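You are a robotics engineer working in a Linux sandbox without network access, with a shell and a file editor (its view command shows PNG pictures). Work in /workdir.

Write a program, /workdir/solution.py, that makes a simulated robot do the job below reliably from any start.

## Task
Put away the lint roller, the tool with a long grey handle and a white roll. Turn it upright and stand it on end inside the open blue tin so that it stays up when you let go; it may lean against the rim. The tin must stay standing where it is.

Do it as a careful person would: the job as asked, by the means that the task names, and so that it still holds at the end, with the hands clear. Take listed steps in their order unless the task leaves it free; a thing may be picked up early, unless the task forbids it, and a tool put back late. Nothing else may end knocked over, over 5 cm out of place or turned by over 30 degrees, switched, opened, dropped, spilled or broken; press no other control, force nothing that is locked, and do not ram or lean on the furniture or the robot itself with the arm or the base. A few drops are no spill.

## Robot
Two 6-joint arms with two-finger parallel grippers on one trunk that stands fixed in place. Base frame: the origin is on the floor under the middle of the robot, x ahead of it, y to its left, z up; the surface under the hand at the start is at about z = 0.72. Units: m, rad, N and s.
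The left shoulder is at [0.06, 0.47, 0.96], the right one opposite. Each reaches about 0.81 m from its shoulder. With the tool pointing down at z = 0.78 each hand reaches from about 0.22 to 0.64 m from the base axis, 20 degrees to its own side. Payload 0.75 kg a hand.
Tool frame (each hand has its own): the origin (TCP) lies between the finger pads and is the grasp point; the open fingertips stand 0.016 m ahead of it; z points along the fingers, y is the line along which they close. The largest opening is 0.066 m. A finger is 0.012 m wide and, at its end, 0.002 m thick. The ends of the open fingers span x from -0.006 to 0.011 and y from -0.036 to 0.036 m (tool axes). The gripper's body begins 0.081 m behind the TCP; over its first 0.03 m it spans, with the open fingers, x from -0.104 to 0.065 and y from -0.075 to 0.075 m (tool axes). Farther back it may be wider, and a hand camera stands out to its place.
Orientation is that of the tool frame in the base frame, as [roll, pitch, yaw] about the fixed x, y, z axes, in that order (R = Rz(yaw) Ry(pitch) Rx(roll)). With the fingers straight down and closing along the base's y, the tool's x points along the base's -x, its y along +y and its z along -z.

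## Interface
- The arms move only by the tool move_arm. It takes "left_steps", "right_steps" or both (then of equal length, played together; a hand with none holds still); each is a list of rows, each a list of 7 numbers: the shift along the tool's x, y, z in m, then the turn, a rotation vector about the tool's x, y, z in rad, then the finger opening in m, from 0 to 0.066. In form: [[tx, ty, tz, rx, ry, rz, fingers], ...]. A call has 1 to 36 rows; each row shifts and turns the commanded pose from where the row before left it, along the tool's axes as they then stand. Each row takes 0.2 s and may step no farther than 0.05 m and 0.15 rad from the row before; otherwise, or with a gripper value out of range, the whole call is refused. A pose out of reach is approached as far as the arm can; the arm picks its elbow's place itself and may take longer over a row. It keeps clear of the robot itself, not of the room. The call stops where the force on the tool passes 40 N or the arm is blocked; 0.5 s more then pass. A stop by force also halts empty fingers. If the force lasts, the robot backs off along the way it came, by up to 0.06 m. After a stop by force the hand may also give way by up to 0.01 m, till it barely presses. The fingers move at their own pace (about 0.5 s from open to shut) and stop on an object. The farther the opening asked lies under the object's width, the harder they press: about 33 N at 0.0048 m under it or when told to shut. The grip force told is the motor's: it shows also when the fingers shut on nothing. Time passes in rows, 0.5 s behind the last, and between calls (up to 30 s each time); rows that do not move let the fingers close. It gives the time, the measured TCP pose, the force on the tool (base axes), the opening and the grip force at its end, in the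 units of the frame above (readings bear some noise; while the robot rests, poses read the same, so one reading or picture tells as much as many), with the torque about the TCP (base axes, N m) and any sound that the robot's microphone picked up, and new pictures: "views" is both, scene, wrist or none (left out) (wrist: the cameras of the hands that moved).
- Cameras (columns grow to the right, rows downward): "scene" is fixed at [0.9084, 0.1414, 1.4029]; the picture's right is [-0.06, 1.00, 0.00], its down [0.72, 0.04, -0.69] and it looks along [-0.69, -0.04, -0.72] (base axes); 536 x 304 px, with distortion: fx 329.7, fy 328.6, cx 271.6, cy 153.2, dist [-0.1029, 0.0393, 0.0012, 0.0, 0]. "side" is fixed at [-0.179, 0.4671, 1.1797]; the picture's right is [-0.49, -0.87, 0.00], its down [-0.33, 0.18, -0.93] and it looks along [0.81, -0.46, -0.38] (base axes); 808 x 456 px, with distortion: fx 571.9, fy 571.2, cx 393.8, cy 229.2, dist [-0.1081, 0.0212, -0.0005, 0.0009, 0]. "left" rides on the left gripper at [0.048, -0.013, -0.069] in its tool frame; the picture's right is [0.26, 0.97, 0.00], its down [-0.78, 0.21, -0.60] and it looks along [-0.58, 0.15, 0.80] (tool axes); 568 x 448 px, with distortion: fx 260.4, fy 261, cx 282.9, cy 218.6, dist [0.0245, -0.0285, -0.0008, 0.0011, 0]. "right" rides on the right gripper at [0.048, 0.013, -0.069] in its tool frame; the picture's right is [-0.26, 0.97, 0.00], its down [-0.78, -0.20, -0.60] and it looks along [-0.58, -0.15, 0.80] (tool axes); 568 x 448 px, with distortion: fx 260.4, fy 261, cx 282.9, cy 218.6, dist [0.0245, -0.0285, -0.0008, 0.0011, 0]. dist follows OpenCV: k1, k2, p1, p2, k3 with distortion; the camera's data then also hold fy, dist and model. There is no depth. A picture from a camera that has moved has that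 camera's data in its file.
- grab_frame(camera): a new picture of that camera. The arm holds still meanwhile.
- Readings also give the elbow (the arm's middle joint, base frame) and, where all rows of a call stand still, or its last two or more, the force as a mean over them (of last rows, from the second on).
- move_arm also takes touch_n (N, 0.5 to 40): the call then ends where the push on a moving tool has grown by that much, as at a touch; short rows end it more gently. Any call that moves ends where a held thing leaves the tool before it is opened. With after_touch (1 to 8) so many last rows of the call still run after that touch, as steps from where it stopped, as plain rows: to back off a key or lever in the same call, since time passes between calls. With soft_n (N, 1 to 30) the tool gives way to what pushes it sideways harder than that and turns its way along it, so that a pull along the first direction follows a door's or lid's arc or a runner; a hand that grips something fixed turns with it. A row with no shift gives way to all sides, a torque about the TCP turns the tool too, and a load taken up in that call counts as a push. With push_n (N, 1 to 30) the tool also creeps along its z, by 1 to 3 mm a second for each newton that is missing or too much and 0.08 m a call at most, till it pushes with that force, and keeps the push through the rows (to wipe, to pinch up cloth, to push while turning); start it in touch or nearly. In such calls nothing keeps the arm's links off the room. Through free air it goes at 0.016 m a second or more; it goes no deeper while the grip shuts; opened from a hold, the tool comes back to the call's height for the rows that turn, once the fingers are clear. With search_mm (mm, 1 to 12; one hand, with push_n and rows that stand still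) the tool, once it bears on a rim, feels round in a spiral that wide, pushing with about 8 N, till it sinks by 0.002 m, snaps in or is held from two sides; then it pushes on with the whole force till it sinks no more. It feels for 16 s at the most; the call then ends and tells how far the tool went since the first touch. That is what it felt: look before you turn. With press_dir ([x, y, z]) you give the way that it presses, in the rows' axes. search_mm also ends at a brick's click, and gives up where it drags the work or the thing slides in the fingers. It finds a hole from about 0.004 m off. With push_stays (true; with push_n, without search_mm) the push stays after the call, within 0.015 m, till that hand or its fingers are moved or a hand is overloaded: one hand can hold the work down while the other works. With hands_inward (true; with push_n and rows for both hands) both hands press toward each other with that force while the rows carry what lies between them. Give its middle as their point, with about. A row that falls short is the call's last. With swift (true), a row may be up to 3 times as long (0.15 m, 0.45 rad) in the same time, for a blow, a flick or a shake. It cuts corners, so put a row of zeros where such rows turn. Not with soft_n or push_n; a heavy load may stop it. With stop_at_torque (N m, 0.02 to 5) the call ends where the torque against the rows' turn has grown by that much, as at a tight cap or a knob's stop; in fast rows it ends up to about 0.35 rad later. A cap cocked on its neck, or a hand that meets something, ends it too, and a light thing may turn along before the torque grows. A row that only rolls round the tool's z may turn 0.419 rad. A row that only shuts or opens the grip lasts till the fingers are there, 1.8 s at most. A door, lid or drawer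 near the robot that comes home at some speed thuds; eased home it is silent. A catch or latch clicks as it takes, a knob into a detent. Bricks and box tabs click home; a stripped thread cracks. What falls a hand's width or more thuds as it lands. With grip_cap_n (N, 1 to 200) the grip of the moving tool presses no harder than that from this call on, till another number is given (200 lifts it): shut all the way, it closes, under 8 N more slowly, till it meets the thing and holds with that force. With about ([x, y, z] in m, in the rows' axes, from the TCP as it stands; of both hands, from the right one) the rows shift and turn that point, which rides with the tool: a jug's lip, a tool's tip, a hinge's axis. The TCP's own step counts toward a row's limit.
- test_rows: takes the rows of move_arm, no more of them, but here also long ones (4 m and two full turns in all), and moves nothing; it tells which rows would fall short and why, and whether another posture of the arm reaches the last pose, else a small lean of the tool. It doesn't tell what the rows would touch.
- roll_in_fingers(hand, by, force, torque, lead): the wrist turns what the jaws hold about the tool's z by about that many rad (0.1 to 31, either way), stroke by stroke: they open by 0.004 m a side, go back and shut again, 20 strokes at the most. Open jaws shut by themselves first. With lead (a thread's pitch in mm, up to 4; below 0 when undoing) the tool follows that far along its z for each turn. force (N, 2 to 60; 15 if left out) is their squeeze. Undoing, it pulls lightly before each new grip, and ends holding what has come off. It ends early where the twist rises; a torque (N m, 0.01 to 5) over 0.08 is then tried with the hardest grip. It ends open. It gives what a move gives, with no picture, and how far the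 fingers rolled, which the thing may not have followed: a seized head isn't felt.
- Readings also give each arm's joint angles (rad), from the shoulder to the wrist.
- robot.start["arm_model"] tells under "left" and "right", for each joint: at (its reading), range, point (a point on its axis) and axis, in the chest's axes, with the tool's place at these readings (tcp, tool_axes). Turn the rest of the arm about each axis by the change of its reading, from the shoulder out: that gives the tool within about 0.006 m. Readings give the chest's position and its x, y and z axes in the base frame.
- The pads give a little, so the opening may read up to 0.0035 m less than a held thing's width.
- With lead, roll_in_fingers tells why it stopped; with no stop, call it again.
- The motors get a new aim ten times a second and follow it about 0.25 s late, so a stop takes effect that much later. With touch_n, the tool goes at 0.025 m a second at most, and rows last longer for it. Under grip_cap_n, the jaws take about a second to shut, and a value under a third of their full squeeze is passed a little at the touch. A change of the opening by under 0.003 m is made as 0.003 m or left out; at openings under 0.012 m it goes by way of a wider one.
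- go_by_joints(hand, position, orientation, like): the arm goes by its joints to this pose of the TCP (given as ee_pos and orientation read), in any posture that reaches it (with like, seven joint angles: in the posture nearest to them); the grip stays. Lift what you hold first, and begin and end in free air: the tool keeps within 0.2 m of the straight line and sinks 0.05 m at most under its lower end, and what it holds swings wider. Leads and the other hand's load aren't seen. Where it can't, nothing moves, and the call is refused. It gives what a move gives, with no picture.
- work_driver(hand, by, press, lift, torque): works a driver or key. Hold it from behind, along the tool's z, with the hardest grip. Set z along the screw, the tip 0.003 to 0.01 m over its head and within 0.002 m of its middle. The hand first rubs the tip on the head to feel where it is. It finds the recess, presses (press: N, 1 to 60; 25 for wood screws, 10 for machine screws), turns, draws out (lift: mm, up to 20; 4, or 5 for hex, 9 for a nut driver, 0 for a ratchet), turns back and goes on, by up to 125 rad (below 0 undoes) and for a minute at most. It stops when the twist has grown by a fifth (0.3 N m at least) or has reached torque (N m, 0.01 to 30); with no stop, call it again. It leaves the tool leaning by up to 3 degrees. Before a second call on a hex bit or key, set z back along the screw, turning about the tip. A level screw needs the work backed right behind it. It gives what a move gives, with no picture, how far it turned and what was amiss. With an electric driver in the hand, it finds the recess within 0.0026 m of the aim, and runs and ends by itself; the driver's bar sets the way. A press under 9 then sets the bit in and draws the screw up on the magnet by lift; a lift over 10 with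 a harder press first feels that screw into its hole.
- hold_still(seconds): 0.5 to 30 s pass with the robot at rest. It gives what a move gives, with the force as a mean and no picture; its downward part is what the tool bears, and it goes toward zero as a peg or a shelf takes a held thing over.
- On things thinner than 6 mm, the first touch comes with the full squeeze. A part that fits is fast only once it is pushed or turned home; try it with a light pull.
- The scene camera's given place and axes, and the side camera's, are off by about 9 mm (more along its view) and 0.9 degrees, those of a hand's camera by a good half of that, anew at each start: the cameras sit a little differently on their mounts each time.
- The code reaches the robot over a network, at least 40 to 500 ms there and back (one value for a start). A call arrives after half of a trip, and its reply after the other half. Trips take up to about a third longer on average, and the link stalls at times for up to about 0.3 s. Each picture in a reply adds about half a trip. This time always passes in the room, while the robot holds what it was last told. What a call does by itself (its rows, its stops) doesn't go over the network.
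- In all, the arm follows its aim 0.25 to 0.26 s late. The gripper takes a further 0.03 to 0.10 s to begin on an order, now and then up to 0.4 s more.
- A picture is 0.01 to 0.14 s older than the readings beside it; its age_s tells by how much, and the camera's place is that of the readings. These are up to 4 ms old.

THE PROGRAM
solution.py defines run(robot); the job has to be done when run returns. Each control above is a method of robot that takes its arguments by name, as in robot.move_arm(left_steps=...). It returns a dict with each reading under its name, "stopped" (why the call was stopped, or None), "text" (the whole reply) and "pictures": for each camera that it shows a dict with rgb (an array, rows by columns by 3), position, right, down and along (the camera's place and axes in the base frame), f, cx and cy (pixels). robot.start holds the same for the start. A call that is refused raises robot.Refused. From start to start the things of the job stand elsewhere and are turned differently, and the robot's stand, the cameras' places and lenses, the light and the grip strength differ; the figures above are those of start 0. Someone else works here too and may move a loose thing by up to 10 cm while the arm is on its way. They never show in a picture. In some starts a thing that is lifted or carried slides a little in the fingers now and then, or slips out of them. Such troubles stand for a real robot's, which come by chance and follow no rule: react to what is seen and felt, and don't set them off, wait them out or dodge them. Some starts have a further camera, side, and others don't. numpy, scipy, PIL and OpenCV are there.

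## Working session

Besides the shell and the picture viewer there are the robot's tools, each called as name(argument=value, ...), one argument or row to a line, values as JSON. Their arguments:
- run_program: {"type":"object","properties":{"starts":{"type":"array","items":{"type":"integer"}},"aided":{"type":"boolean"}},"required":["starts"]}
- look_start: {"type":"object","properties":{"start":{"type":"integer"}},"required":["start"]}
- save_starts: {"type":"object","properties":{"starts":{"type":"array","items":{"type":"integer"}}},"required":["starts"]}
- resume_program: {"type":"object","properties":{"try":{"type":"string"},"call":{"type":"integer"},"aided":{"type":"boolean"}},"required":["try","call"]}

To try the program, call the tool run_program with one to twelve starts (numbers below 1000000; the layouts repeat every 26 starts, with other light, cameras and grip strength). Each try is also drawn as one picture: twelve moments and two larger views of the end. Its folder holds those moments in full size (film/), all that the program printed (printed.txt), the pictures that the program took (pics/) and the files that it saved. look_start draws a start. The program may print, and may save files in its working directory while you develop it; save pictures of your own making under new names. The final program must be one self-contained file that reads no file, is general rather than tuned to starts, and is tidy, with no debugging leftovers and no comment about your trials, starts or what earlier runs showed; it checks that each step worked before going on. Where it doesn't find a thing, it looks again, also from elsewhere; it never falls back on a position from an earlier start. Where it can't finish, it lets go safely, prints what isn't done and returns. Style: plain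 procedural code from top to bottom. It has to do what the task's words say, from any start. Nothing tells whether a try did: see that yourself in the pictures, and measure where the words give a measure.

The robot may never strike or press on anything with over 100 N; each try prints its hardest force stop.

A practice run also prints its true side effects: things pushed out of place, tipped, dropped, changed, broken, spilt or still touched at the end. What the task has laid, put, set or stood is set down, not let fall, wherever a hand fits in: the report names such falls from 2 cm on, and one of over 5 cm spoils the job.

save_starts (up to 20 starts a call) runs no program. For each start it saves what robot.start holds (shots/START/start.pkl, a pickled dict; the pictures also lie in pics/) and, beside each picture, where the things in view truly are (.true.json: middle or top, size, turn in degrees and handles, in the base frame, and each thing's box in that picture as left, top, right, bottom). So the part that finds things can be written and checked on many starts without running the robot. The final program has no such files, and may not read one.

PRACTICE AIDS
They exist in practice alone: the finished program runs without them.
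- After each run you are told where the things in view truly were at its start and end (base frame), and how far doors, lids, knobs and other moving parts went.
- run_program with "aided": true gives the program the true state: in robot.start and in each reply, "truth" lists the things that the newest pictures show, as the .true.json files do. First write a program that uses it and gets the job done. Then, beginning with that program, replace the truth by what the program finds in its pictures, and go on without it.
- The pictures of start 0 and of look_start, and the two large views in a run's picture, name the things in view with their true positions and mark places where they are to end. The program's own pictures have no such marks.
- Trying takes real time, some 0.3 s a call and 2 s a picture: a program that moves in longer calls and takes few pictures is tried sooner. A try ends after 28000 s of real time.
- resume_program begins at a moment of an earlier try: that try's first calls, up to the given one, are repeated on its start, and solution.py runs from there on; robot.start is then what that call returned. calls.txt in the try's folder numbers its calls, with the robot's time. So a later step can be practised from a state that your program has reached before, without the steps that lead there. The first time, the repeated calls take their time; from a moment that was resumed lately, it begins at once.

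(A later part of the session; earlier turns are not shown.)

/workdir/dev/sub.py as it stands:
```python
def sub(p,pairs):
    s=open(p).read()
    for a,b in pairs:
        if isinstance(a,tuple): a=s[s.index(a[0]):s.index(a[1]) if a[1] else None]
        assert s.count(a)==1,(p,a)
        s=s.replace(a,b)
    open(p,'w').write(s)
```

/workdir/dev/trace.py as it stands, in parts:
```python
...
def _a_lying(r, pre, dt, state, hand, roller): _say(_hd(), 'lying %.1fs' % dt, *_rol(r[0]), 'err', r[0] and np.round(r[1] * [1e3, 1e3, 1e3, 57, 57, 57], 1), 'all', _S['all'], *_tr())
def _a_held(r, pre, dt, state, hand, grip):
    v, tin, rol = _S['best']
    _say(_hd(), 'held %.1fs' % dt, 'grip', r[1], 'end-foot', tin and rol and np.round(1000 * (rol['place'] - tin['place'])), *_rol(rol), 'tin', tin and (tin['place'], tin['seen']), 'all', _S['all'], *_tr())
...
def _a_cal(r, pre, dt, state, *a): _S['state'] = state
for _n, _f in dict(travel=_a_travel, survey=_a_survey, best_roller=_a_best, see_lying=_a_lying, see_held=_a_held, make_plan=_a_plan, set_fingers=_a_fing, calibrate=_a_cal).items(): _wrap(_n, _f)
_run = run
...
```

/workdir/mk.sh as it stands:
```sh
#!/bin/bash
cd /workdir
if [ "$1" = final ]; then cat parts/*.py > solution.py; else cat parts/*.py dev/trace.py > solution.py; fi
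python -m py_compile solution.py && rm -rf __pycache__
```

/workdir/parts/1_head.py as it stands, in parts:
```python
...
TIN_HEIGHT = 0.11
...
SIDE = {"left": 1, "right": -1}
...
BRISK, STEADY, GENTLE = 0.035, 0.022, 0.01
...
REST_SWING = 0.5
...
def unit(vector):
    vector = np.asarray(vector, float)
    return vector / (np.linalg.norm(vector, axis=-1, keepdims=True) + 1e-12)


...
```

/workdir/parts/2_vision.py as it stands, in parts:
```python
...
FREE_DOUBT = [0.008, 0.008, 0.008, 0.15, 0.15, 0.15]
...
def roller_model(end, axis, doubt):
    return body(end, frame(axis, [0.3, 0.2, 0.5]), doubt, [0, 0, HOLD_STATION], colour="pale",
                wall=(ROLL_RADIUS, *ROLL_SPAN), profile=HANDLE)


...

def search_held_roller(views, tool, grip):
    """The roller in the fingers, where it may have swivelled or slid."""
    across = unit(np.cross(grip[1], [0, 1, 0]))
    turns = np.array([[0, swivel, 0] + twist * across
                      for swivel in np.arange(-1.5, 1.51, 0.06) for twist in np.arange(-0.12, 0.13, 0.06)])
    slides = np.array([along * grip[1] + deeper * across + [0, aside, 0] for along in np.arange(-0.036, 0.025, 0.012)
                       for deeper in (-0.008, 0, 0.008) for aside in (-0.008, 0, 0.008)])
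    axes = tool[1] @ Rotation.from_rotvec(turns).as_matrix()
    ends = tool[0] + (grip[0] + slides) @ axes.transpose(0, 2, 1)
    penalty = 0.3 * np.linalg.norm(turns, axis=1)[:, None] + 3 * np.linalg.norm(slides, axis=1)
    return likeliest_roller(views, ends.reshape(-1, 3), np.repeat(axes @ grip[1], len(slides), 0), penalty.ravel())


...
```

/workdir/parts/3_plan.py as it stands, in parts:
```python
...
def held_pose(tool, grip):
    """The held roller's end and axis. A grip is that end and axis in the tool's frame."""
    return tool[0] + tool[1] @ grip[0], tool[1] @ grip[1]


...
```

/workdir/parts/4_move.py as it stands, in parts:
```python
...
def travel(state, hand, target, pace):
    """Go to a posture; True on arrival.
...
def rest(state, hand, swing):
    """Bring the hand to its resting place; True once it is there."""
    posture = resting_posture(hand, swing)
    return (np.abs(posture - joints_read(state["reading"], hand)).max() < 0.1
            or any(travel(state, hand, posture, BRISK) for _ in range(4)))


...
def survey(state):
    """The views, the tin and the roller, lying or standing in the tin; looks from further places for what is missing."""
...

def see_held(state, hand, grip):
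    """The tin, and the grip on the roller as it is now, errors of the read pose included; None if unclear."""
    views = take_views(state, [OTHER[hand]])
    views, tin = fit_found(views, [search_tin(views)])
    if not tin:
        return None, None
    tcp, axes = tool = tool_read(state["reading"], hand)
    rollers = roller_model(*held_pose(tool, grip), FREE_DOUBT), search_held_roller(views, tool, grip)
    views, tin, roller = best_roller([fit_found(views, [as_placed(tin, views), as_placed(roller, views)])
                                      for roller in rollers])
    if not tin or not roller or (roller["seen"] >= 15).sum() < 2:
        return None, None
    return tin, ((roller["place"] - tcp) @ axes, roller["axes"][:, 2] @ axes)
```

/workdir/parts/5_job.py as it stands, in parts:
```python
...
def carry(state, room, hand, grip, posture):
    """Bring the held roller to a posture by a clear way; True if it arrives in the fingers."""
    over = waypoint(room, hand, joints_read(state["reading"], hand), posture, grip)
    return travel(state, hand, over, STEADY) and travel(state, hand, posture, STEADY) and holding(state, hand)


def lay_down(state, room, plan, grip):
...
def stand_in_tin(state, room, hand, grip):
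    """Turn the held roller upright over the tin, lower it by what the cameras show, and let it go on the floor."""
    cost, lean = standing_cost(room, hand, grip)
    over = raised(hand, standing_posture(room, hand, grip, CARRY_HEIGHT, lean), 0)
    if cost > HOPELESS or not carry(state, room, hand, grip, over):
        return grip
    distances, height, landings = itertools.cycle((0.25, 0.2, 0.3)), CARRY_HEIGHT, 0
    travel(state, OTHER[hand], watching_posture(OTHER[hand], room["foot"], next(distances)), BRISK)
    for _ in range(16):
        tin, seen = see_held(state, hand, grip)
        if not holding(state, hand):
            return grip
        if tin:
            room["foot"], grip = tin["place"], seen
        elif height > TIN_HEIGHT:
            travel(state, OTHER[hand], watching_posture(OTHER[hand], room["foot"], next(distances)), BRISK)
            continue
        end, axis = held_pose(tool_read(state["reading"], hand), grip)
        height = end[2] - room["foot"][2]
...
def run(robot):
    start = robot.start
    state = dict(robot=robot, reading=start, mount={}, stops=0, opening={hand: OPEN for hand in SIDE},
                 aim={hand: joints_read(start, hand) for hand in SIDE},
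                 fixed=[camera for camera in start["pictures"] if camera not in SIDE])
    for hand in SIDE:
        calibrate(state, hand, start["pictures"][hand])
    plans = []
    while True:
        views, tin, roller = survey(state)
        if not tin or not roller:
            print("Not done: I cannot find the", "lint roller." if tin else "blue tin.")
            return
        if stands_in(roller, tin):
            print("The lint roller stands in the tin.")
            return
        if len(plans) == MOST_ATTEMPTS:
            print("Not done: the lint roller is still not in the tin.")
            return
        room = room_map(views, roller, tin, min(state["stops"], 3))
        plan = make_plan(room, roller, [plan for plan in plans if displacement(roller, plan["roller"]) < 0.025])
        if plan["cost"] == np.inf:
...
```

```bash
cd /workdir && python - <<'E'
import sys; sys.path.insert(0,'dev')
from sub import sub
sub('parts/2_vision.py',[(('def search_held_roller(','    axes = tool[1] @ Rotation.from_rotvec(turns)'),'''def search_held_roller(views, tool, grip, swivel, drift):
    """The roller in the fingers, where it may have slid or swivelled, as the tool may have drifted from its read pose."""
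    across = unit(np.cross(grip[1], [0, 1, 0]))
    turns = np.array([[0, angle, 0] + twist * across
                      for angle in np.arange(-swivel, swivel + 0.01, 0.06) for twist in np.arange(-0.12, 0.13, 0.06)])
    slides = np.array([along * grip[1] + deeper * across + [0, aside, 0] for along in np.arange(-0.036, 0.025, 0.012)
                       for deeper, aside in itertools.product(np.arange(-drift, drift + 0.001, 0.008), repeat=2)])
''')])
sub('parts/4_move.py',[('def see_held(state, hand, grip):\n    """The tin, and the grip on the roller as it is now, errors of the read pose included; None if unclear."""',
'''def see_held(state, hand, grip, enough=30):
    """The tin, and the grip on the roller as it is now, errors of the read pose included.

    Both are None unless two views show the roller, with enough points of its outline between them.
    """'''),
('''    rollers = roller_model(*held_pose(tool, grip), FREE_DOUBT), search_held_roller(views, tool, grip)
''','''    rollers = [roller_model(*held_pose(tool, grip), FREE_DOUBT),
               search_held_roller(views, tool, grip, swivel=1.5, drift=0.008),
               search_held_roller(views, tool, grip, swivel=0.3, drift=0.04)]
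'''),
('''    if not tin or not roller or (roller["seen"] >= 15).sum() < 2:
''','''    second, best = np.sort(roller["seen"])[-2:] if tin and roller else (0, 0)
    if second < 15 or second + best < enough:
''')])
sub('parts/5_job.py',[('''        tin, seen = see_held(state, hand, grip)
''','''        tin, seen = see_held(state, hand, grip, 100 if height > TIN_HEIGHT else 30)
'''),('''    while True:
        views, tin, roller = survey(state)
''','''    while True:
        if not all([rest(state, hand, REST_SWING) for hand in SIDE]):
            print("Not done: an arm cannot be drawn back.")
            return
        views, tin, roller = survey(state)
'''),('''    travel(state, hand, over, STEADY)
    rest(state, hand, REST_SWING)
''','''    travel(state, hand, over, STEADY)
    rest(state, hand, REST_SWING)
''')])
sub('dev/trace.py',[('def _a_held(r, pre, dt, state, hand, grip):','def _a_held(r, pre, dt, state, hand, grip, enough=30):'),('dict(travel=_a_travel','dict(turn_joints=_a_travel')])
E
cd dev; (python t_replay.py v ../runs/011_start31 > /tmp/a.txt & python t_replay.py noside ../runs/011_start31 ../runs/010_start{7,9,14,18} > /tmp/b.txt; wait); cat /tmp/a.txt /tmp/b.txt
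```

```text
011_start31 #7 survey FAIL None None
011_start31 #13 lying [ 1.  4. -0.] [ 0. 81. 76.] [ 82. 100.  83.] [-2.5 -8.1  1.8  0.7 -3.4 -1.3]
011_start31 #18 lying [1. 3. 0.] [ 0. 81. 78.] [ 90. 111.  88.] [-1.9 -8.3  1.6  0.4 -3.2 -0.6]
011_start31 #24 lying [1. 4. 0.] [ 0. 82. 78.] [49. 94. 70.] [-1.7 -8.7  2.9  0.3 -1.5 -2.6]
011_start31 #29 lying [0. 4. 0.] [ 0. 80. 76.] [ 45. 101.  47.] [ -3.1 -10.1   3.    1.3  -1.8  -3.2]
011_start31 #37 held [1. 4. 1.] [53. 81. 78.] [ 5. 90. 84.] [-1.1 -2.1  1.  -0.9 -2.6 -2.6]
011_start31 #45 held [3. 1. 1.] [76. 80. 77.] [ 82. 117.  74.] [ 0.9 -8.8  1.7 -0.5 -1.8 -2.6]
011_start31 #50 held [3. 1. 0.] [76. 83. 77.] [ 65. 113.  59.] [ 1.1 -6.4  0.9 -0.6 -1.7 -2.3]
011_start31 #63 survey [4. 0. 1.] [75. 77. 81. 77.] [110.  95. 127.  63.] [-3.6  2.5  0.6  2.2 -1.   2.6]
011_start31 #70 lying [2. 2. 0.] [ 0. 82. 77.] [ 90. 126.  59.] [-2.6 -7.8  3.6 -2.1 -2.1 -2. ]
011_start31 #76 lying [2. 2. 0.] [ 0. 82. 77.] [ 79. 123.  39.] [ -2.6 -10.6   2.8  -1.3  -1.7  -1.9]
011_start31 #81 lying [-0.  2. -0.] [ 0. 70. 77.] [ 73. 117.  27.] [ -3.2 -10.9   1.9  -0.1  -1.9  -1.7]
011_start31 #94 survey [4. 0. 1.] [74. 77. 82. 77.] [107.  91. 129.  67.] [-3.2  2.4  0.   2.5 -0.9  2.3]
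011_start31 #100 lying [ 1.  1. -1.] [ 0. 80. 78.] [ 74. 128.  58.] [-4.2 -5.6 -1.5 -1.6 -1.3 -1.6]
011_start31 #106 lying [1. 2. 0.] [ 0. 81. 78.] [ 76. 112.  45.] [-4.  -7.7 -0.5 -0.9 -0.9 -2.5]
011_start31 #111 lying [1. 2. 0.] [ 0. 80. 78.] [ 66. 109.  43.] [-4.5 -8.8 -1.5  0.1 -1.5 -1.9]
011_start31 #119 held [ 4.  2. -0.] [77. 81. 78.] [91. 91. 64.] [ 1.2 -5.5  0.6 -0.3 -1.7 -3. ]
011_start31 #127 heldU [ 1.  1. -3.] [76. 76. 77.] [ 88. 115.  77.] [-1.6 -2.5  3.1  0.5 -0.5 -0.9]
011_start31 #132 heldU [ 1.  1. -3.] [76. 70. 77.] [ 85. 108.  91.] [-2.7 -5.5  2.8  0.7 -0.8  0.5]
011_start31 #137 heldU [ 0.  1. -3.] [66. 69. 68.] [ 84. 112.  81.] [-1.3 -1.9  4.5  0.2 -0.4 -0.1]
011_start31 #142 heldU [-0.  0. -4.] [66. 70. 68.] [ 82. 120.  79.] [-2.  -2.5  4.8 -0.  -0.4 -0.2]
011_start31 #147 heldU [ 0.  1. -4.] [66. 71. 68.] [77. 93. 62.] [-0.2 -0.5  2.4 -0.1 -0.4 -0.1]
011_start31 #152 heldU [ 0.  1. -4.] [67. 70. 73.] [63. 79. 51.] [-1.2 -1.5  0.7  0.2 -0.7  0. ]
011_start31 #162 surveyU [ 1.  0. -3.] [70. 73. 74. 74.] [42. 72. 68. 63.] [-0.1  1.4  0.3  2.5 -1.1  1.2]
011_start31 {'lying': 4, 'held': 4, 'survey': 4, 'heldU': 4, 'surveyU': 3}
011_start31 #7 survey FAIL None None
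011_start31 #37 held FAIL [53. 81.] [ 7. 92.]
011_start31 #127 heldU [  1.  -0. -11.] [74. 75.] [45. 96.] [-3.8 -0.2  6.7 -0.2 -0.4 -1.6]
011_start31 {'lying': 5, 'held': 3, 'survey': 4, 'heldU': 11, 'surveyU': 2}
010_start7 #27 held [-7. 20. -2.] [77. 84.] [48. 82.] [ 0.5  1.   1.1  0.8 -0.6  0.8]
010_start7 #33 heldU [-0.  0. -8.] [78. 84.] [ 39. 129.] [-0.7 -1.8  3.5  1.   0.2  1. ]
010_start7 {'survey': 4, 'lying': 3, 'held': 20, 'heldU': 8, 'surveyU': 2}
010_start9 #33 heldU [ -3.  -0. -10.] [78. 67.] [ 57. 114.] [ 1.3  1.4 -4.4 -1.   3.4 -0.2]
010_start9 {'survey': 4, 'lying': 3, 'held': 10, 'heldU': 10, 'surveyU': 2}
010_start14 #39 held [14.  5.  7.] [78. 71.] [34. 79.] [-2.1 -0.1  0.4  0.6  1.5  1.9]
010_start14 #105 lying [ -56. -510.  -86.] [ 0. 63.] [43.  0.] [-0.   0.4  0.4 -1.9 -2.5 -0.1]
010_start14 #117 lying [ -72. -479.  -86.] [ 0. 65.] [40.  0.] [ 0.1  0.  -0.  -0.4 -1.5  0.1]
010_start14 {'survey': 8, 'lying': 510, 'held': 14, 'heldU': 6, 'surveyU': 3}
010_start18 #11 lying [-15.  25.   0.] [ 0. 35.] [74. 22.] [ 0.1 -2.2 -4.8 -0.2 -0.4  0.3]
010_start18 #20 lying [ 8. 18. -0.] [ 0. 79.] [44.  0.] [-0.1 -0.1 -4.1 -0.9  0.7  0.1]
010_start18 #45 held FAIL [73. 51.] [74.  7.]
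010_start18 #49 held FAIL [73. 51.] [74.  7.]
010_start18 {'survey': 6, 'lying': 25, 'held': 7, 'heldU': 4, 'surveyU': 3}
```

```bash
cd /workdir && ./mk.sh
```

```text
(no output)
```

run_program(
  starts=[31,36,1010,1024,1026,1031,1039,1015,1027,1023,1035,1033],
  aided=true,
)

```text
start 31: the program ran to its end; ended at 106 s after 71 calls; force stops 0; side effects: none; picture: runs/013_start31/film.png
truly, at the start (base frame, m): lint roller middle [0.449, 0.244, 0.746], turned 34.0 degrees; radio tuning knob middle [0.46, 0.459, 0.776], turned to 0.0 degrees (shut 0.0, open 270.0); pegs tin middle [0.484, 0.084, 0.775], turned -76.0 degrees; radio volume knob middle [0.457, 0.506, 0.776], turned to 0.0 degrees (shut 0.0, open 270.0); radio middle [0.504, 0.561, 0.816], turned -86.0 degrees
truly, at the end (base frame, m): lint roller middle [0.482, 0.082, 0.832], turned 138.0 degrees; tin pegs top [0.484, 0.084, 0.724], turned -76.0 degrees
truly, parts that move: radio tuning knob turns from 0 (shut) to 270 (open) degrees: 0 at the start, 0 to 0 on the way, 0 at the end; radio volume knob turns from 0 (shut) to 270 (open) degrees: 0 at the start, 0 to 0 on the way, 0 at the end; hand vacuum power button slides from 0 (shut) to 2 (open) mm: -0 at the start, -0 to -0 on the way, -0 at the end
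The lint roller stands in the tin.

start 36: the program ran to its end; ended at 138 s after 84 calls; force stops 0; side effects: none; picture: runs/013_start36/film.png
truly, at the start (base frame, m): lint roller middle [0.497, 0.074, 0.746], turned 111.0 degrees; tin pegs top [0.465, -0.186, 0.724], turned -89.0 degrees; pegs tin middle [0.465, -0.186, 0.775], turned -89.0 degrees; hand vacuum power button middle [0.626, -0.439, 0.872], slid to -0.0 (shut 0.0, open 0.002); hand vacuum middle [0.626, -0.359, 0.796], turned -90.0 degrees; radio tuning knob middle [0.509, 0.391, 0.776], turned to 0.0 degrees (shut 0.0, open 270.0)
truly, at the end (base frame, m): lint roller middle [0.466, -0.185, 0.832], turned 137.0 degrees; tin pegs top [0.465, -0.186, 0.724], turned -89.0 degrees
truly, parts that move: hand vacuum power button slides from 0 (shut) to 2 (open) mm: -0 at the start, -0 to -0 on the way, -0 at the end; radio tuning knob turns from 0 (shut) to 270 (open) degrees: 0 at the start, 0 to 0 on the way, 0 at the end; radio volume knob turns from 0 (shut) to 270 (open) degrees: 0 at the start, 0 to 0 on the way, 0 at the end
The roller is not where it was; looking for it again.
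The lint roller stands in the tin.

start 1010: the program ran to its end; ended at 117 s after 85 calls; force stops 0; side effects: none; picture: runs/013_start1010/film.png
truly, at the start (base frame, m): lint roller middle [0.53, 0.095, 0.746], turned -150.0 degrees; pegs tin middle [0.451, -0.064, 0.775], turned -99.0 degrees; radio tuning knob middle [0.436, 0.376, 0.776], turned to 0.0 degrees (shut 0.0, open 270.0); radio volume knob middle [0.437, 0.423, 0.776], turned to 0.0 degrees (shut 0.0, open 270.0); radio middle [0.489, 0.474, 0.816], turned -91.0 degrees
truly, at the end (base frame, m): lint roller middle [0.45, -0.065, 0.832], turned 157.0 degrees; tin pegs top [0.451, -0.064, 0.724], turned -99.0 degrees; radio tuning knob middle [0.436, 0.376, 0.776], turned to 0.0 degrees (shut 0.0, open 270.0); radio volume knob middle [0.437, 0.423, 0.776], turned to 0.0 degrees (shut 0.0, open 270.0); radio middle [0.489, 0.474, 0.816], turned -91.0 degrees
truly, parts that move: radio tuning knob turns from 0 (shut) to 270 (open) degrees: 0 at the start, 0 to 0 on the way, 0 at the end; radio volume knob turns from 0 (shut) to 270 (open) degrees: 0 at the start, 0 to 0 on the way, 0 at the end; hand vacuum power button slides from 0 (shut) to 2 (open) mm: -0 at the start, -0 to -0 on the way, -0 at the end
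The roller is not where it was; looking for it again.
The lint roller stands in the tin.

start 1024: the program ran to its end; ended at 98 s after 72 calls; force stops 0; side effects: none; picture: runs/013_start1024/film.png
truly, at the start (base frame, m): lint roller middle [0.497, 0.074, 0.746], turned 111.0 degrees; tin pegs top [0.465, -0.186, 0.724], turned -89.0 degrees; pegs tin middle [0.465, -0.186, 0.775], turned -89.0 degrees; hand vacuum power button middle [0.626, -0.439, 0.872], slid to -0.0 (shut 0.0, open 0.002); hand vacuum middle [0.626, -0.359, 0.796], turned -90.0 degrees; radio tuning knob middle [0.509, 0.391, 0.776], turned to 0.0 degrees (shut 0.0, open 270.0); radio volume knob middle [0.508, 0.438, 0.776], turned to 0.0 degrees (shut 0.0, open 270.0)
truly, at the end (base frame, m): lint roller middle [0.467, -0.186, 0.832], turned 175.0 degrees; tin pegs top [0.465, -0.186, 0.724], turned -89.0 degrees
truly, parts that move: hand vacuum power button slides from 0 (shut) to 2 (open) mm: -0 at the start, -0 to -0 on the way, -0 at the end; radio tuning knob turns from 0 (shut) to 270 (open) degrees: 0 at the start, 0 to 0 on the way, 0 at the end; radio volume knob turns from 0 (shut) to 270 (open) degrees: 0 at the start, 0 to 0 on the way, 0 at the end
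The lint roller stands in the tin.

start 1026: the program ran to its end; ended at 180 s after 125 calls; force stops 0; side effects: none; picture: runs/013_start1026/film.png
truly, at the start (base frame, m): lint roller middle [0.581, 0.238, 0.746], turned -147.0 degrees; tin pegs top [0.613, -0.085, 0.724], turned -80.0 degrees; pegs tin middle [0.613, -0.085, 0.775], turned -80.0 degrees; hand vacuum middle [0.583, -0.365, 0.796], turned -95.0 degrees; hand vacuum power button middle [0.576, -0.445, 0.872], slid to -0.0 (shut 0.0, open 0.002)
truly, at the end (base frame, m): lint roller middle [0.612, -0.087, 0.832], turned -133.0 degrees; tin pegs top [0.613, -0.085, 0.724], turned -80.0 degrees; hand vacuum power button middle [0.576, -0.445, 0.872], slid to -0.0 (shut 0.0, open 0.002)
truly, parts that move: hand vacuum power button slides from 0 (shut) to 2 (open) mm: -0 at the start, -0 to -0 on the way, -0 at the end; radio tuning knob turns from 0 (shut) to 270 (open) degrees: 0 at the start, 0 to 0 on the way, 0 at the end; radio volume knob turns from 0 (shut) to 270 (open) degrees: 0 at the start, 0 to 0 on the way, 0 at the end
The lint roller stands in the tin.

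start 1031: the program ran to its end; ended at 170 s after 122 calls; force stops 0; side effects: none; picture: runs/013_start1031/film.png
truly, at the start (base frame, m): lint roller middle [0.582, 0.365, 0.746], turned -169.0 degrees; tin pegs top [0.429, -0.018, 0.724], turned -74.0 degrees; pegs tin middle [0.429, -0.018, 0.775], turned -74.0 degrees; radio tuning knob middle [0.511, 0.478, 0.776], turned to 0.0 degrees (shut 0.0, open 270.0); radio volume knob middle [0.51, 0.525, 0.776], turned to 0.0 degrees (shut 0.0, open 270.0); radio middle [0.56, 0.578, 0.816], turned -89.0 degrees; hand vacuum middle [0.623, -0.27, 0.796], turned -89.0 degrees
truly, at the end (base frame, m): tin pegs top [0.429, -0.018, 0.724], turned -74.0 degrees
truly, parts that move: radio tuning knob turns from 0 (shut) to 270 (open) degrees: 0 at the start, 0 to 0 on the way, 0 at the end; radio volume knob turns from 0 (shut) to 270 (open) degrees: 0 at the start, 0 to 0 on the way, 0 at the end
Not done: I cannot find the lint roller.

start 1039: the program ran to its end; ended at 97 s after 69 calls; force stops 0; side effects: none; picture: runs/013_start1039/film.png
truly, at the start (base frame, m): lint roller middle [0.454, 0.245, 0.746], turned -117.0 degrees; radio tuning knob middle [0.409, 0.408, 0.776], turned to 0.0 degrees (shut 0.0, open 270.0); radio volume knob middle [0.404, 0.454, 0.776], turned to 0.0 degrees (shut 0.0, open 270.0); radio middle [0.449, 0.512, 0.816], turned -84.0 degrees; pegs tin middle [0.458, -0.1, 0.775], turned -86.0 degrees
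truly, at the end (base frame, m): lint roller middle [0.461, -0.103, 0.832], turned 102.0 degrees; tin pegs top [0.458, -0.1, 0.724], turned -86.0 degrees; radio tuning knob middle [0.409, 0.408, 0.776], turned to 0.0 degrees (shut 0.0, open 270.0); radio volume knob middle [0.404, 0.454, 0.776], turned to 0.0 degrees (shut 0.0, open 270.0); radio middle [0.449, 0.512, 0.816], turned -84.0 degrees
truly, parts that move: radio tuning knob turns from 0 (shut) to 270 (open) degrees: 0 at the start, 0 to 0 on the way, 0 at the end; radio volume knob turns from 0 (shut) to 270 (open) degrees: 0 at the start, 0 to 0 on the way, 0 at the end; hand vacuum power button slides from 0 (shut) to 2 (open) mm: -0 at the start, -0 to -0 on the way, -0 at the end
The lint roller stands in the tin.

start 1015: the program ran to its end; ended at 109 s after 71 calls; force stops 0; side effects: none; picture: runs/013_start1015/film.png
truly, at the start (base frame, m): lint roller middle [0.435, 0.211, 0.746], turned -34.0 degrees; pegs tin middle [0.573, -0.023, 0.775], turned -115.0 degrees; radio tuning knob middle [0.46, 0.444, 0.776], turned to 0.0 degrees (shut 0.0, open 270.0); radio volume knob middle [0.455, 0.491, 0.776], turned to 0.0 degrees (shut 0.0, open 270.0); hand vacuum power button middle [0.648, -0.372, 0.872], slid to -0.0 (shut 0.0, open 0.002); radio middle [0.501, 0.548, 0.816], turned -84.0 degrees; hand vacuum middle [0.64, -0.292, 0.796], turned -84.0 degrees
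truly, at the end (base frame, m): lint roller middle [0.574, -0.025, 0.832], turned 132.0 degrees; radio tuning knob middle [0.46, 0.444, 0.776], turned to 0.0 degrees (shut 0.0, open 270.0)
truly, parts that move: radio tuning knob turns from 0 (shut) to 270 (open) degrees: 0 at the start, 0 to 0 on the way, 0 at the end; radio volume knob turns from 0 (shut) to 270 (open) degrees: 0 at the start, 0 to 0 on the way, 0 at the end; hand vacuum power button slides from 0 (shut) to 2 (open) mm: -0 at the start, -0 to -0 on the way, -0 at the end
The lint roller stands in the tin.

start 1027: the program ran to its end; ended at 131 s after 83 calls; force stops 0; side effects: none; picture: runs/013_start1027/film.png
truly, at the start (base frame, m): lint roller middle [0.503, 0.148, 0.746], turned 15.0 degrees; radio tuning knob middle [0.457, 0.428, 0.776], turned to 0.0 degrees (shut 0.0, open 270.0); radio volume knob middle [0.46, 0.475, 0.776], turned to 0.0 degrees (shut 0.0, open 270.0); pegs tin middle [0.54, -0.041, 0.775], turned -168.0 degrees; radio middle [0.516, 0.523, 0.816], turned -95.0 degrees; hand vacuum power button middle [0.601, -0.416, 0.872], slid to -0.0 (shut 0.0, open 0.002); hand vacuum middle [0.608, -0.336, 0.796], turned -95.0 degrees
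truly, at the end (base frame, m): lint roller middle [0.538, -0.042, 0.832], turned 90.0 degrees
truly, parts that move: radio tuning knob turns from 0 (shut) to 270 (open) degrees: 0 at the start, 0 to 0 on the way, 0 at the end; radio volume knob turns from 0 (shut) to 270 (open) degrees: 0 at the start, 0 to 0 on the way, 0 at the end; hand vacuum power button slides from 0 (shut) to 2 (open) mm: -0 at the start, -0 to -0 on the way, -0 at the end
The roller is not where it was; looking for it again.
The lint roller stands in the tin.

start 1023: the program ran to its end; ended at 128 s after 84 calls; force stops 0; side effects: none; picture: runs/013_start1023/film.png
truly, at the start (base frame, m): lint roller middle [0.482, 0.274, 0.746], turned 134.0 degrees; radio tuning knob middle [0.595, 0.439, 0.776], turned to 0.0 degrees (shut 0.0, open 270.0); radio volume knob middle [0.599, 0.486, 0.776], turned to 0.0 degrees (shut 0.0, open 270.0); radio middle [0.655, 0.533, 0.816], turned -95.0 degrees; pegs tin middle [0.533, -0.078, 0.775], turned 89.0 degrees
truly, at the end (base frame, m): lint roller middle [0.534, -0.08, 0.832], turned 164.0 degrees; hand vacuum power button middle [0.563, -0.441, 0.872], slid to -0.0 (shut 0.0, open 0.002)
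truly, parts that move: radio tuning knob turns from 0 (shut) to 270 (open) degrees: 0 at the start, 0 to 0 on the way, 0 at the end; radio volume knob turns from 0 (shut) to 270 (open) degrees: 0 at the start, 0 to 0 on the way, 0 at the end; hand vacuum power button slides from 0 (shut) to 2 (open) mm: -0 at the start, -0 to -0 on the way, -0 at the end
The roller is not where it was; looking for it again.
The lint roller stands in the tin.

start 1035: the program ran to its end; ended at 132 s after 86 calls; force stops 0; side effects: none; picture: runs/013_start1035/film.png
truly, at the start (base frame, m): lint roller middle [0.561, 0.201, 0.746], turned -22.0 degrees; tin pegs top [0.487, -0.165, 0.724], turned -27.0 degrees; pegs tin middle [0.487, -0.165, 0.775], turned -27.0 degrees; hand vacuum power button middle [0.623, -0.417, 0.872], slid to -0.0 (shut 0.0, open 0.002); hand vacuum middle [0.625, -0.337, 0.796], turned -92.0 degrees; radio tuning knob middle [0.595, 0.357, 0.776], turned to 0.0 degrees (shut 0.0, open 270.0); radio volume knob middle [0.596, 0.404, 0.776], turned to 0.0 degrees (shut 0.0, open 270.0); radio middle [0.649, 0.455, 0.816], turned -92.0 degrees
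truly, at the end (base frame, m): lint roller middle [0.489, -0.164, 0.832], turned 63.0 degrees; tin pegs top [0.487, -0.165, 0.724], turned -27.0 degrees
truly, parts that move: hand vacuum power button slides from 0 (shut) to 2 (open) mm: -0 at the start, -0 to -0 on the way, -0 at the end; radio tuning knob turns from 0 (shut) to 270 (open) degrees: 0 at the start, 0 to 0 on the way, 0 at the end; radio volume knob turns from 0 (shut) to 270 (open) degrees: 0 at the start, 0 to 0 on the way, 0 at the end
The roller is not where it was; looking for it again.
The lint roller stands in the tin.

start 1033: the program ran to its end; ended at 146 s after 84 calls; force stops 0; side effects: none; picture: runs/013_start1033/film.png
truly, at the start (base frame, m): lint roller middle [0.433, 0.098, 0.746], turned -7.0 degrees; tin pegs top [0.531, -0.021, 0.724], turned -81.0 degrees; radio tuning knob middle [0.541, 0.399, 0.776], turned to 0.0 degrees (shut 0.0, open 270.0); pegs tin middle [0.531, -0.021, 0.775], turned -81.0 degrees; radio volume knob middle [0.539, 0.446, 0.776], turned to 0.0 degrees (shut 0.0, open 270.0); radio middle [0.589, 0.5, 0.816], turned -88.0 degrees; hand vacuum power button middle [0.615, -0.392, 0.872], slid to -0.0 (shut 0.0, open 0.002)
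truly, at the end (base frame, m): lint roller middle [0.53, -0.024, 0.832], turned 127.0 degrees; tin pegs top [0.531, -0.021, 0.724], turned -81.0 degrees
truly, parts that move: radio tuning knob turns from 0 (shut) to 270 (open) degrees: 0 at the start, 0 to 0 on the way, 0 at the end; radio volume knob turns from 0 (shut) to 270 (open) degrees: 0 at the start, 0 to 0 on the way, 0 at the end; hand vacuum power button slides from 0 (shut) to 2 (open) mm: -0 at the start, -0 to -0 on the way, -0 at the end
The roller is not where it was; looking for it again.
The lint roller stands in the tin.
```

```bash
cd /workdir && python dev/brief.py runs/013_start1031; cut -c1-220 runs/013_start1031/trace.txt | grep -v "lying\|survey\|held 0\|held 1" | tail -32
```

```text
== runs/013_start1031
   #7 survey (array([119,  85, 129, 106]), 'err', array([ 2., -1.,  0.])) TRUE c [0.582, 0.365, 0.746] yaw -169.0 tilt 0 mounts ['right']
   plan 1.9s cost 8.7 left shape [ 0.14 -20.001 -1. ] side 10 twist 2.46 direct False failed 0
   #13 lying [127 105 107] [ 0.3 -2.1 -1.9 -0.7 -0.5  0.4]
   #19 lying [106  78  97] [ 0.2 -1.8 -1.4 -0.1 -1.  -0.1]
   #24 lying [80 76 85] [-0.2 -1.5 -0.4  0.1 -1.  -0.6]
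   #27 shut 0.0251 21.6
   #32 held slant 8 st 0.140 gap 0.0251 e-f [ 65 374  22] seen [ 68 101 100] relerr [-2.  2. -1.] tilt 28
   #37 held slant 29 st 0.142 gap 0.025 e-f [ 97 388  39] seen [ 46  82 105] relerr [-1.  4. -4.] tilt 49
   #42 held slant 30 st 0.142 gap 0.025 e-f [ 98 389  99] seen [29 81 79] relerr [-2.  4. -3.] tilt 49
   #49 held slant 56 st 0.149 gap 0.025 e-f [ 38 249  57] seen [106  95 122] relerr [ 0.  2. -5.] tilt 77
   #54 held slant 56 st 0.150 gap 0.025 e-f [ 62 318  49] seen [ 98 103 130] relerr [ 1.  1. -3.] tilt 76
   #56 travel l dp [ 4. -5. 15.] st 0.426
   #66 survey (array([  0, 122, 121, 118]), 'err', array([7., 4., 0.])) TRUE c [0.377, 0.236, 0.746] yaw 53.0 tilt 0 
   plan 0.3s cost 0.6 left shape [ 0.14 26.002 1. ] side 0 twist 0.97 direct True failed 0
   #72 lying [ 77 110 111] [-3.2 -3.6 -7.1 -1.4  0.9 -0.9]
   #78 lying [70 99 96] [-4.  -4.3 -8.  -0.9  0.8 -0.4]
   #83 lying [65 88 84] [-3.8 -1.7 -4.7 -2.1  1.7 -1.3]
   #86 shut 0.0217 21.4
   #91 held slant 56 st 0.135 gap 0.023 e-f [ 13 331  22] seen [77 92 72] relerr [ 3.  5. -1.] tilt 26
   !! STOP stopped in row 11 (left hand): the held thing left the tool; the commanded pose is now the measured one
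   #122 survey None TRUE c [0.054, 0.178, 0.072] yaw -5.0 tilt 126 
   max F (24.0, 0.56)
#50 78.3 travel l to [0.467 0.291 0.919] dp [-1. -1. -1.] way [0.153 0.006 0.012 0.018 0.03  0.144] lead [ 7.  6.  1. -0. 10.  6.] F 3 st 0.489 gap 0.025 j5 0.319
#55 82.4 travel l to [0.456 0.283 0.891] dp [ 0. -0.  0.] way [-0.019  0.011  0.076 -0.014 -0.086  0.011] lead [-1.  8.  5. -7. -2.  9.] F 5 st 0.476 gap 0.025 j5 0.33
#56 86.2 travel l to [0.394 0.239 0.846] dp [ 4. -5. 15.] way [-0.141 -0.045  0.252 -0.057 -0.232 -0.042] lead [ -1.  -4.  13.   8.  -4. -18.] F 15 st 0.426 gap 0.025 j5 0.4
#57 90.9 travel l to [0.362 0.218 0.755] dp [-0.  2.  0.] way [-0.081  0.198  0.114 -0.092 -0.272  0.063] lead [-5. 11.  4. -2.  1.  4.] F 5 st 0.398 gap 0.0246 j5 0.494
#58 92.5 fingers left 0.052000000000000005 0.0516 0.2
#58 92.5 fingers left 0.052000000000000005 0.0516 0.2
#59 96.5 travel l to [0.381 0.243 0.839] dp [3. 1. 5.] way [ 0.075 -0.184 -0.051  0.097  0.235 -0.071] lead [ -1. -21. -11.   4.   7.  -4.] F 8 st 0.410 gap 0.0516 j5 0.396
#60 97.8 travel l to [0.384 0.243 0.844] dp [0. 1. 1.] way [ 0.  0. -0.  0. -0.  0.] lead [ -1. -21.  -4.  -1.  -3.   0.] F 8 st 0.411 gap 0.0656 j5 0.391
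#61 102.7 travel l to [0.253 0.365 1.16 ] dp [-8.  3.  5.] way [-0.055 -1.096  0.062  0.391  0.436  1.105] lead [ 24.   3.  -2. -18.   3.  32.] F 6 st 0.395 gap 0.0656 j5 -0.021
plan 0.3s cost 0.6 left shape [ 0.14  26.002  1.   ] side 0 twist 0.97 direct True failed 0
#67 111.2 travel l to [0.365 0.215 0.806] dp [ 3. -0.  2.] way [-0.386  1.257 -0.074  0.511 -0.471  0.998] lead [-3.  9. -9. -8. -5. 10.] F 12 st 0.412 gap 0.0656 j5 -0.543
#68 112.2 travel l to [0.365 0.215 0.806] dp [2. 0. 1.] way [-0.     0.004  0.001 -0.011  0.002  0.005] lead [ -4.   8.  -8. -14.   3.   8.] F 10 st 0.412 gap 0.0656 j5 -0.541
#73 115.8 fingers left 0.052000000000000005 0.0516 0.0
#74 117.8 travel l to [0.369 0.23  0.776] dp [1. 2. 1.] way [ 0.016  0.064  0.034  0.072 -0.066 -0.078] lead [-0. 14.  1. -1. -3. -7.] F 7 st 0.403 gap 0.0516 j5 -0.614
#78 0.0 fingers left 0.052000000000000005 0.0516 0.1
#79 121.6 travel l to [0.373 0.231 0.751] dp [ 1.  1. -1.] way [ 0.008  0.067 -0.009  0.024 -0.059 -0.036] lead [  2.   9.  -7.   0. -12.  -2.] F 13 st 0.406 gap 0.0516 j5 -0.641
#84 125.1 fingers left 0.033 0.0326 0.0
#85 126.4 travel l to [0.371 0.226 0.748] dp [1. 0. 1.] way [-0.028  0.022 -0.022  0.02   0.035 -0.036] lead [-5. 10. -8.  3. -1. -4.] F 13 st 0.412 gap 0.0326 j5 -0.661
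#86 128.0 fingers left 0 0.0217 21.4
#87 130.8 travel l to [0.373 0.226 0.809] dp [-1.  1.  2.] way [-0.    -0.148  0.004 -0.059  0.118  0.101] lead [ -4. -33.   4.  -3.  -1.   6.] F 15 st 0.411 gap 0.023 j5 -0.6
   !! STOP stopped in row 11 (left hand): the held thing left the tool; the commanded pose is now the measured one
#92 136.7 travel l to [0.372 0.226 0.871] dp [ 0. -1.  4.] way [-0.001 -0.127 -0.038 -0.046  0.137  0.1  ] lead [0. 0. 0. 0. 0. 0.] F 3 st 0.420 gap 0.0 j5 -0.555
#93 138.5 fingers left 0.052000000000000005 0.052 0.1
#94 142.3 travel l to [0.345 0.19  0.953] dp [-1. -1.  5.] way [-0.103 -0.08  -0.168 -0.062  0.259  0.045] lead [  2. -22. -12. -10.   4.  11.] F 9 st 0.454 gap 0.052 j5 -0.501
#95 144.1 travel l to [0.345 0.189 0.958] dp [-1. -0. -0.] way [ 0.  0.  0.  0. -0.  0.] lead [  2. -22. -12.  -3.   2.   5.] F 1 st 0.455 gap 0.066 j5 -0.499
#96 149.5 travel l to [0.253 0.365 1.16 ] dp [-5.  4.  5.] way [ 0.519 -0.991  0.265 -0.499  0.033 -1.056] lead [-28.  -6.   3.  20.   1. -30.] F 11 st 0.397 gap 0.066 j5 0.024
#102 153.4 travel l to [0.205 0.305 1.16 ] dp [-1.  0.  4.] way [-0.381  0.03  -0.004  0.024 -0.002 -0.026] lead [ 8. 12. -4. -5. -6. 11.] F 11 st 0.399 gap 0.066 j5 -0.01
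#103 155.4 travel r to [ 0.205 -0.305  1.16 ] dp [-1. -0.  1.] way [ 0.384  0.046 -0.011 -0.026  0.007  0.023] lead [-12.  13.  -9.   9.  -1. -11.] F 11 st 0.398 gap 0.066 j5 -0.014
#109 160.1 travel l to [0.278 0.437 1.16 ] dp [ 3.  1. -2.] way [ 0.714  0.007  0.006 -0.01   0.001  0.016] lead [-27.   5.   5.  21.   2. -25.] F 7 st 0.397 gap 0.066 j5 0.026
#110 162.7 travel r to [ 0.278 -0.437  1.16 ] dp [ 2. -2.  1.] way [-0.717  0.002  0.001  0.014 -0.004 -0.014] lead [ 34.  13. -11. -25.  -0.  32.] F 6 st 0.397 gap 0.066 j5 0.03
#116 166.6 travel l to [0.253 0.365 1.16 ] dp [-6.  3.  6.] way [-0.381 -0.008 -0.002  0.024  0.008 -0.03 ] lead [  7.  -4. -12.  -7.   3.   9.] F 8 st 0.397 gap 0.066 j5 -0.012
#117 168.2 travel r to [ 0.253 -0.365  1.16 ] dp [ 1.  2. -1.] way [ 0.388  0.    -0.002 -0.028  0.007  0.037] lead [-21.   5. -10.  14.   4. -23.] F 9 st 0.398 gap 0.066 j5 -0.019
```

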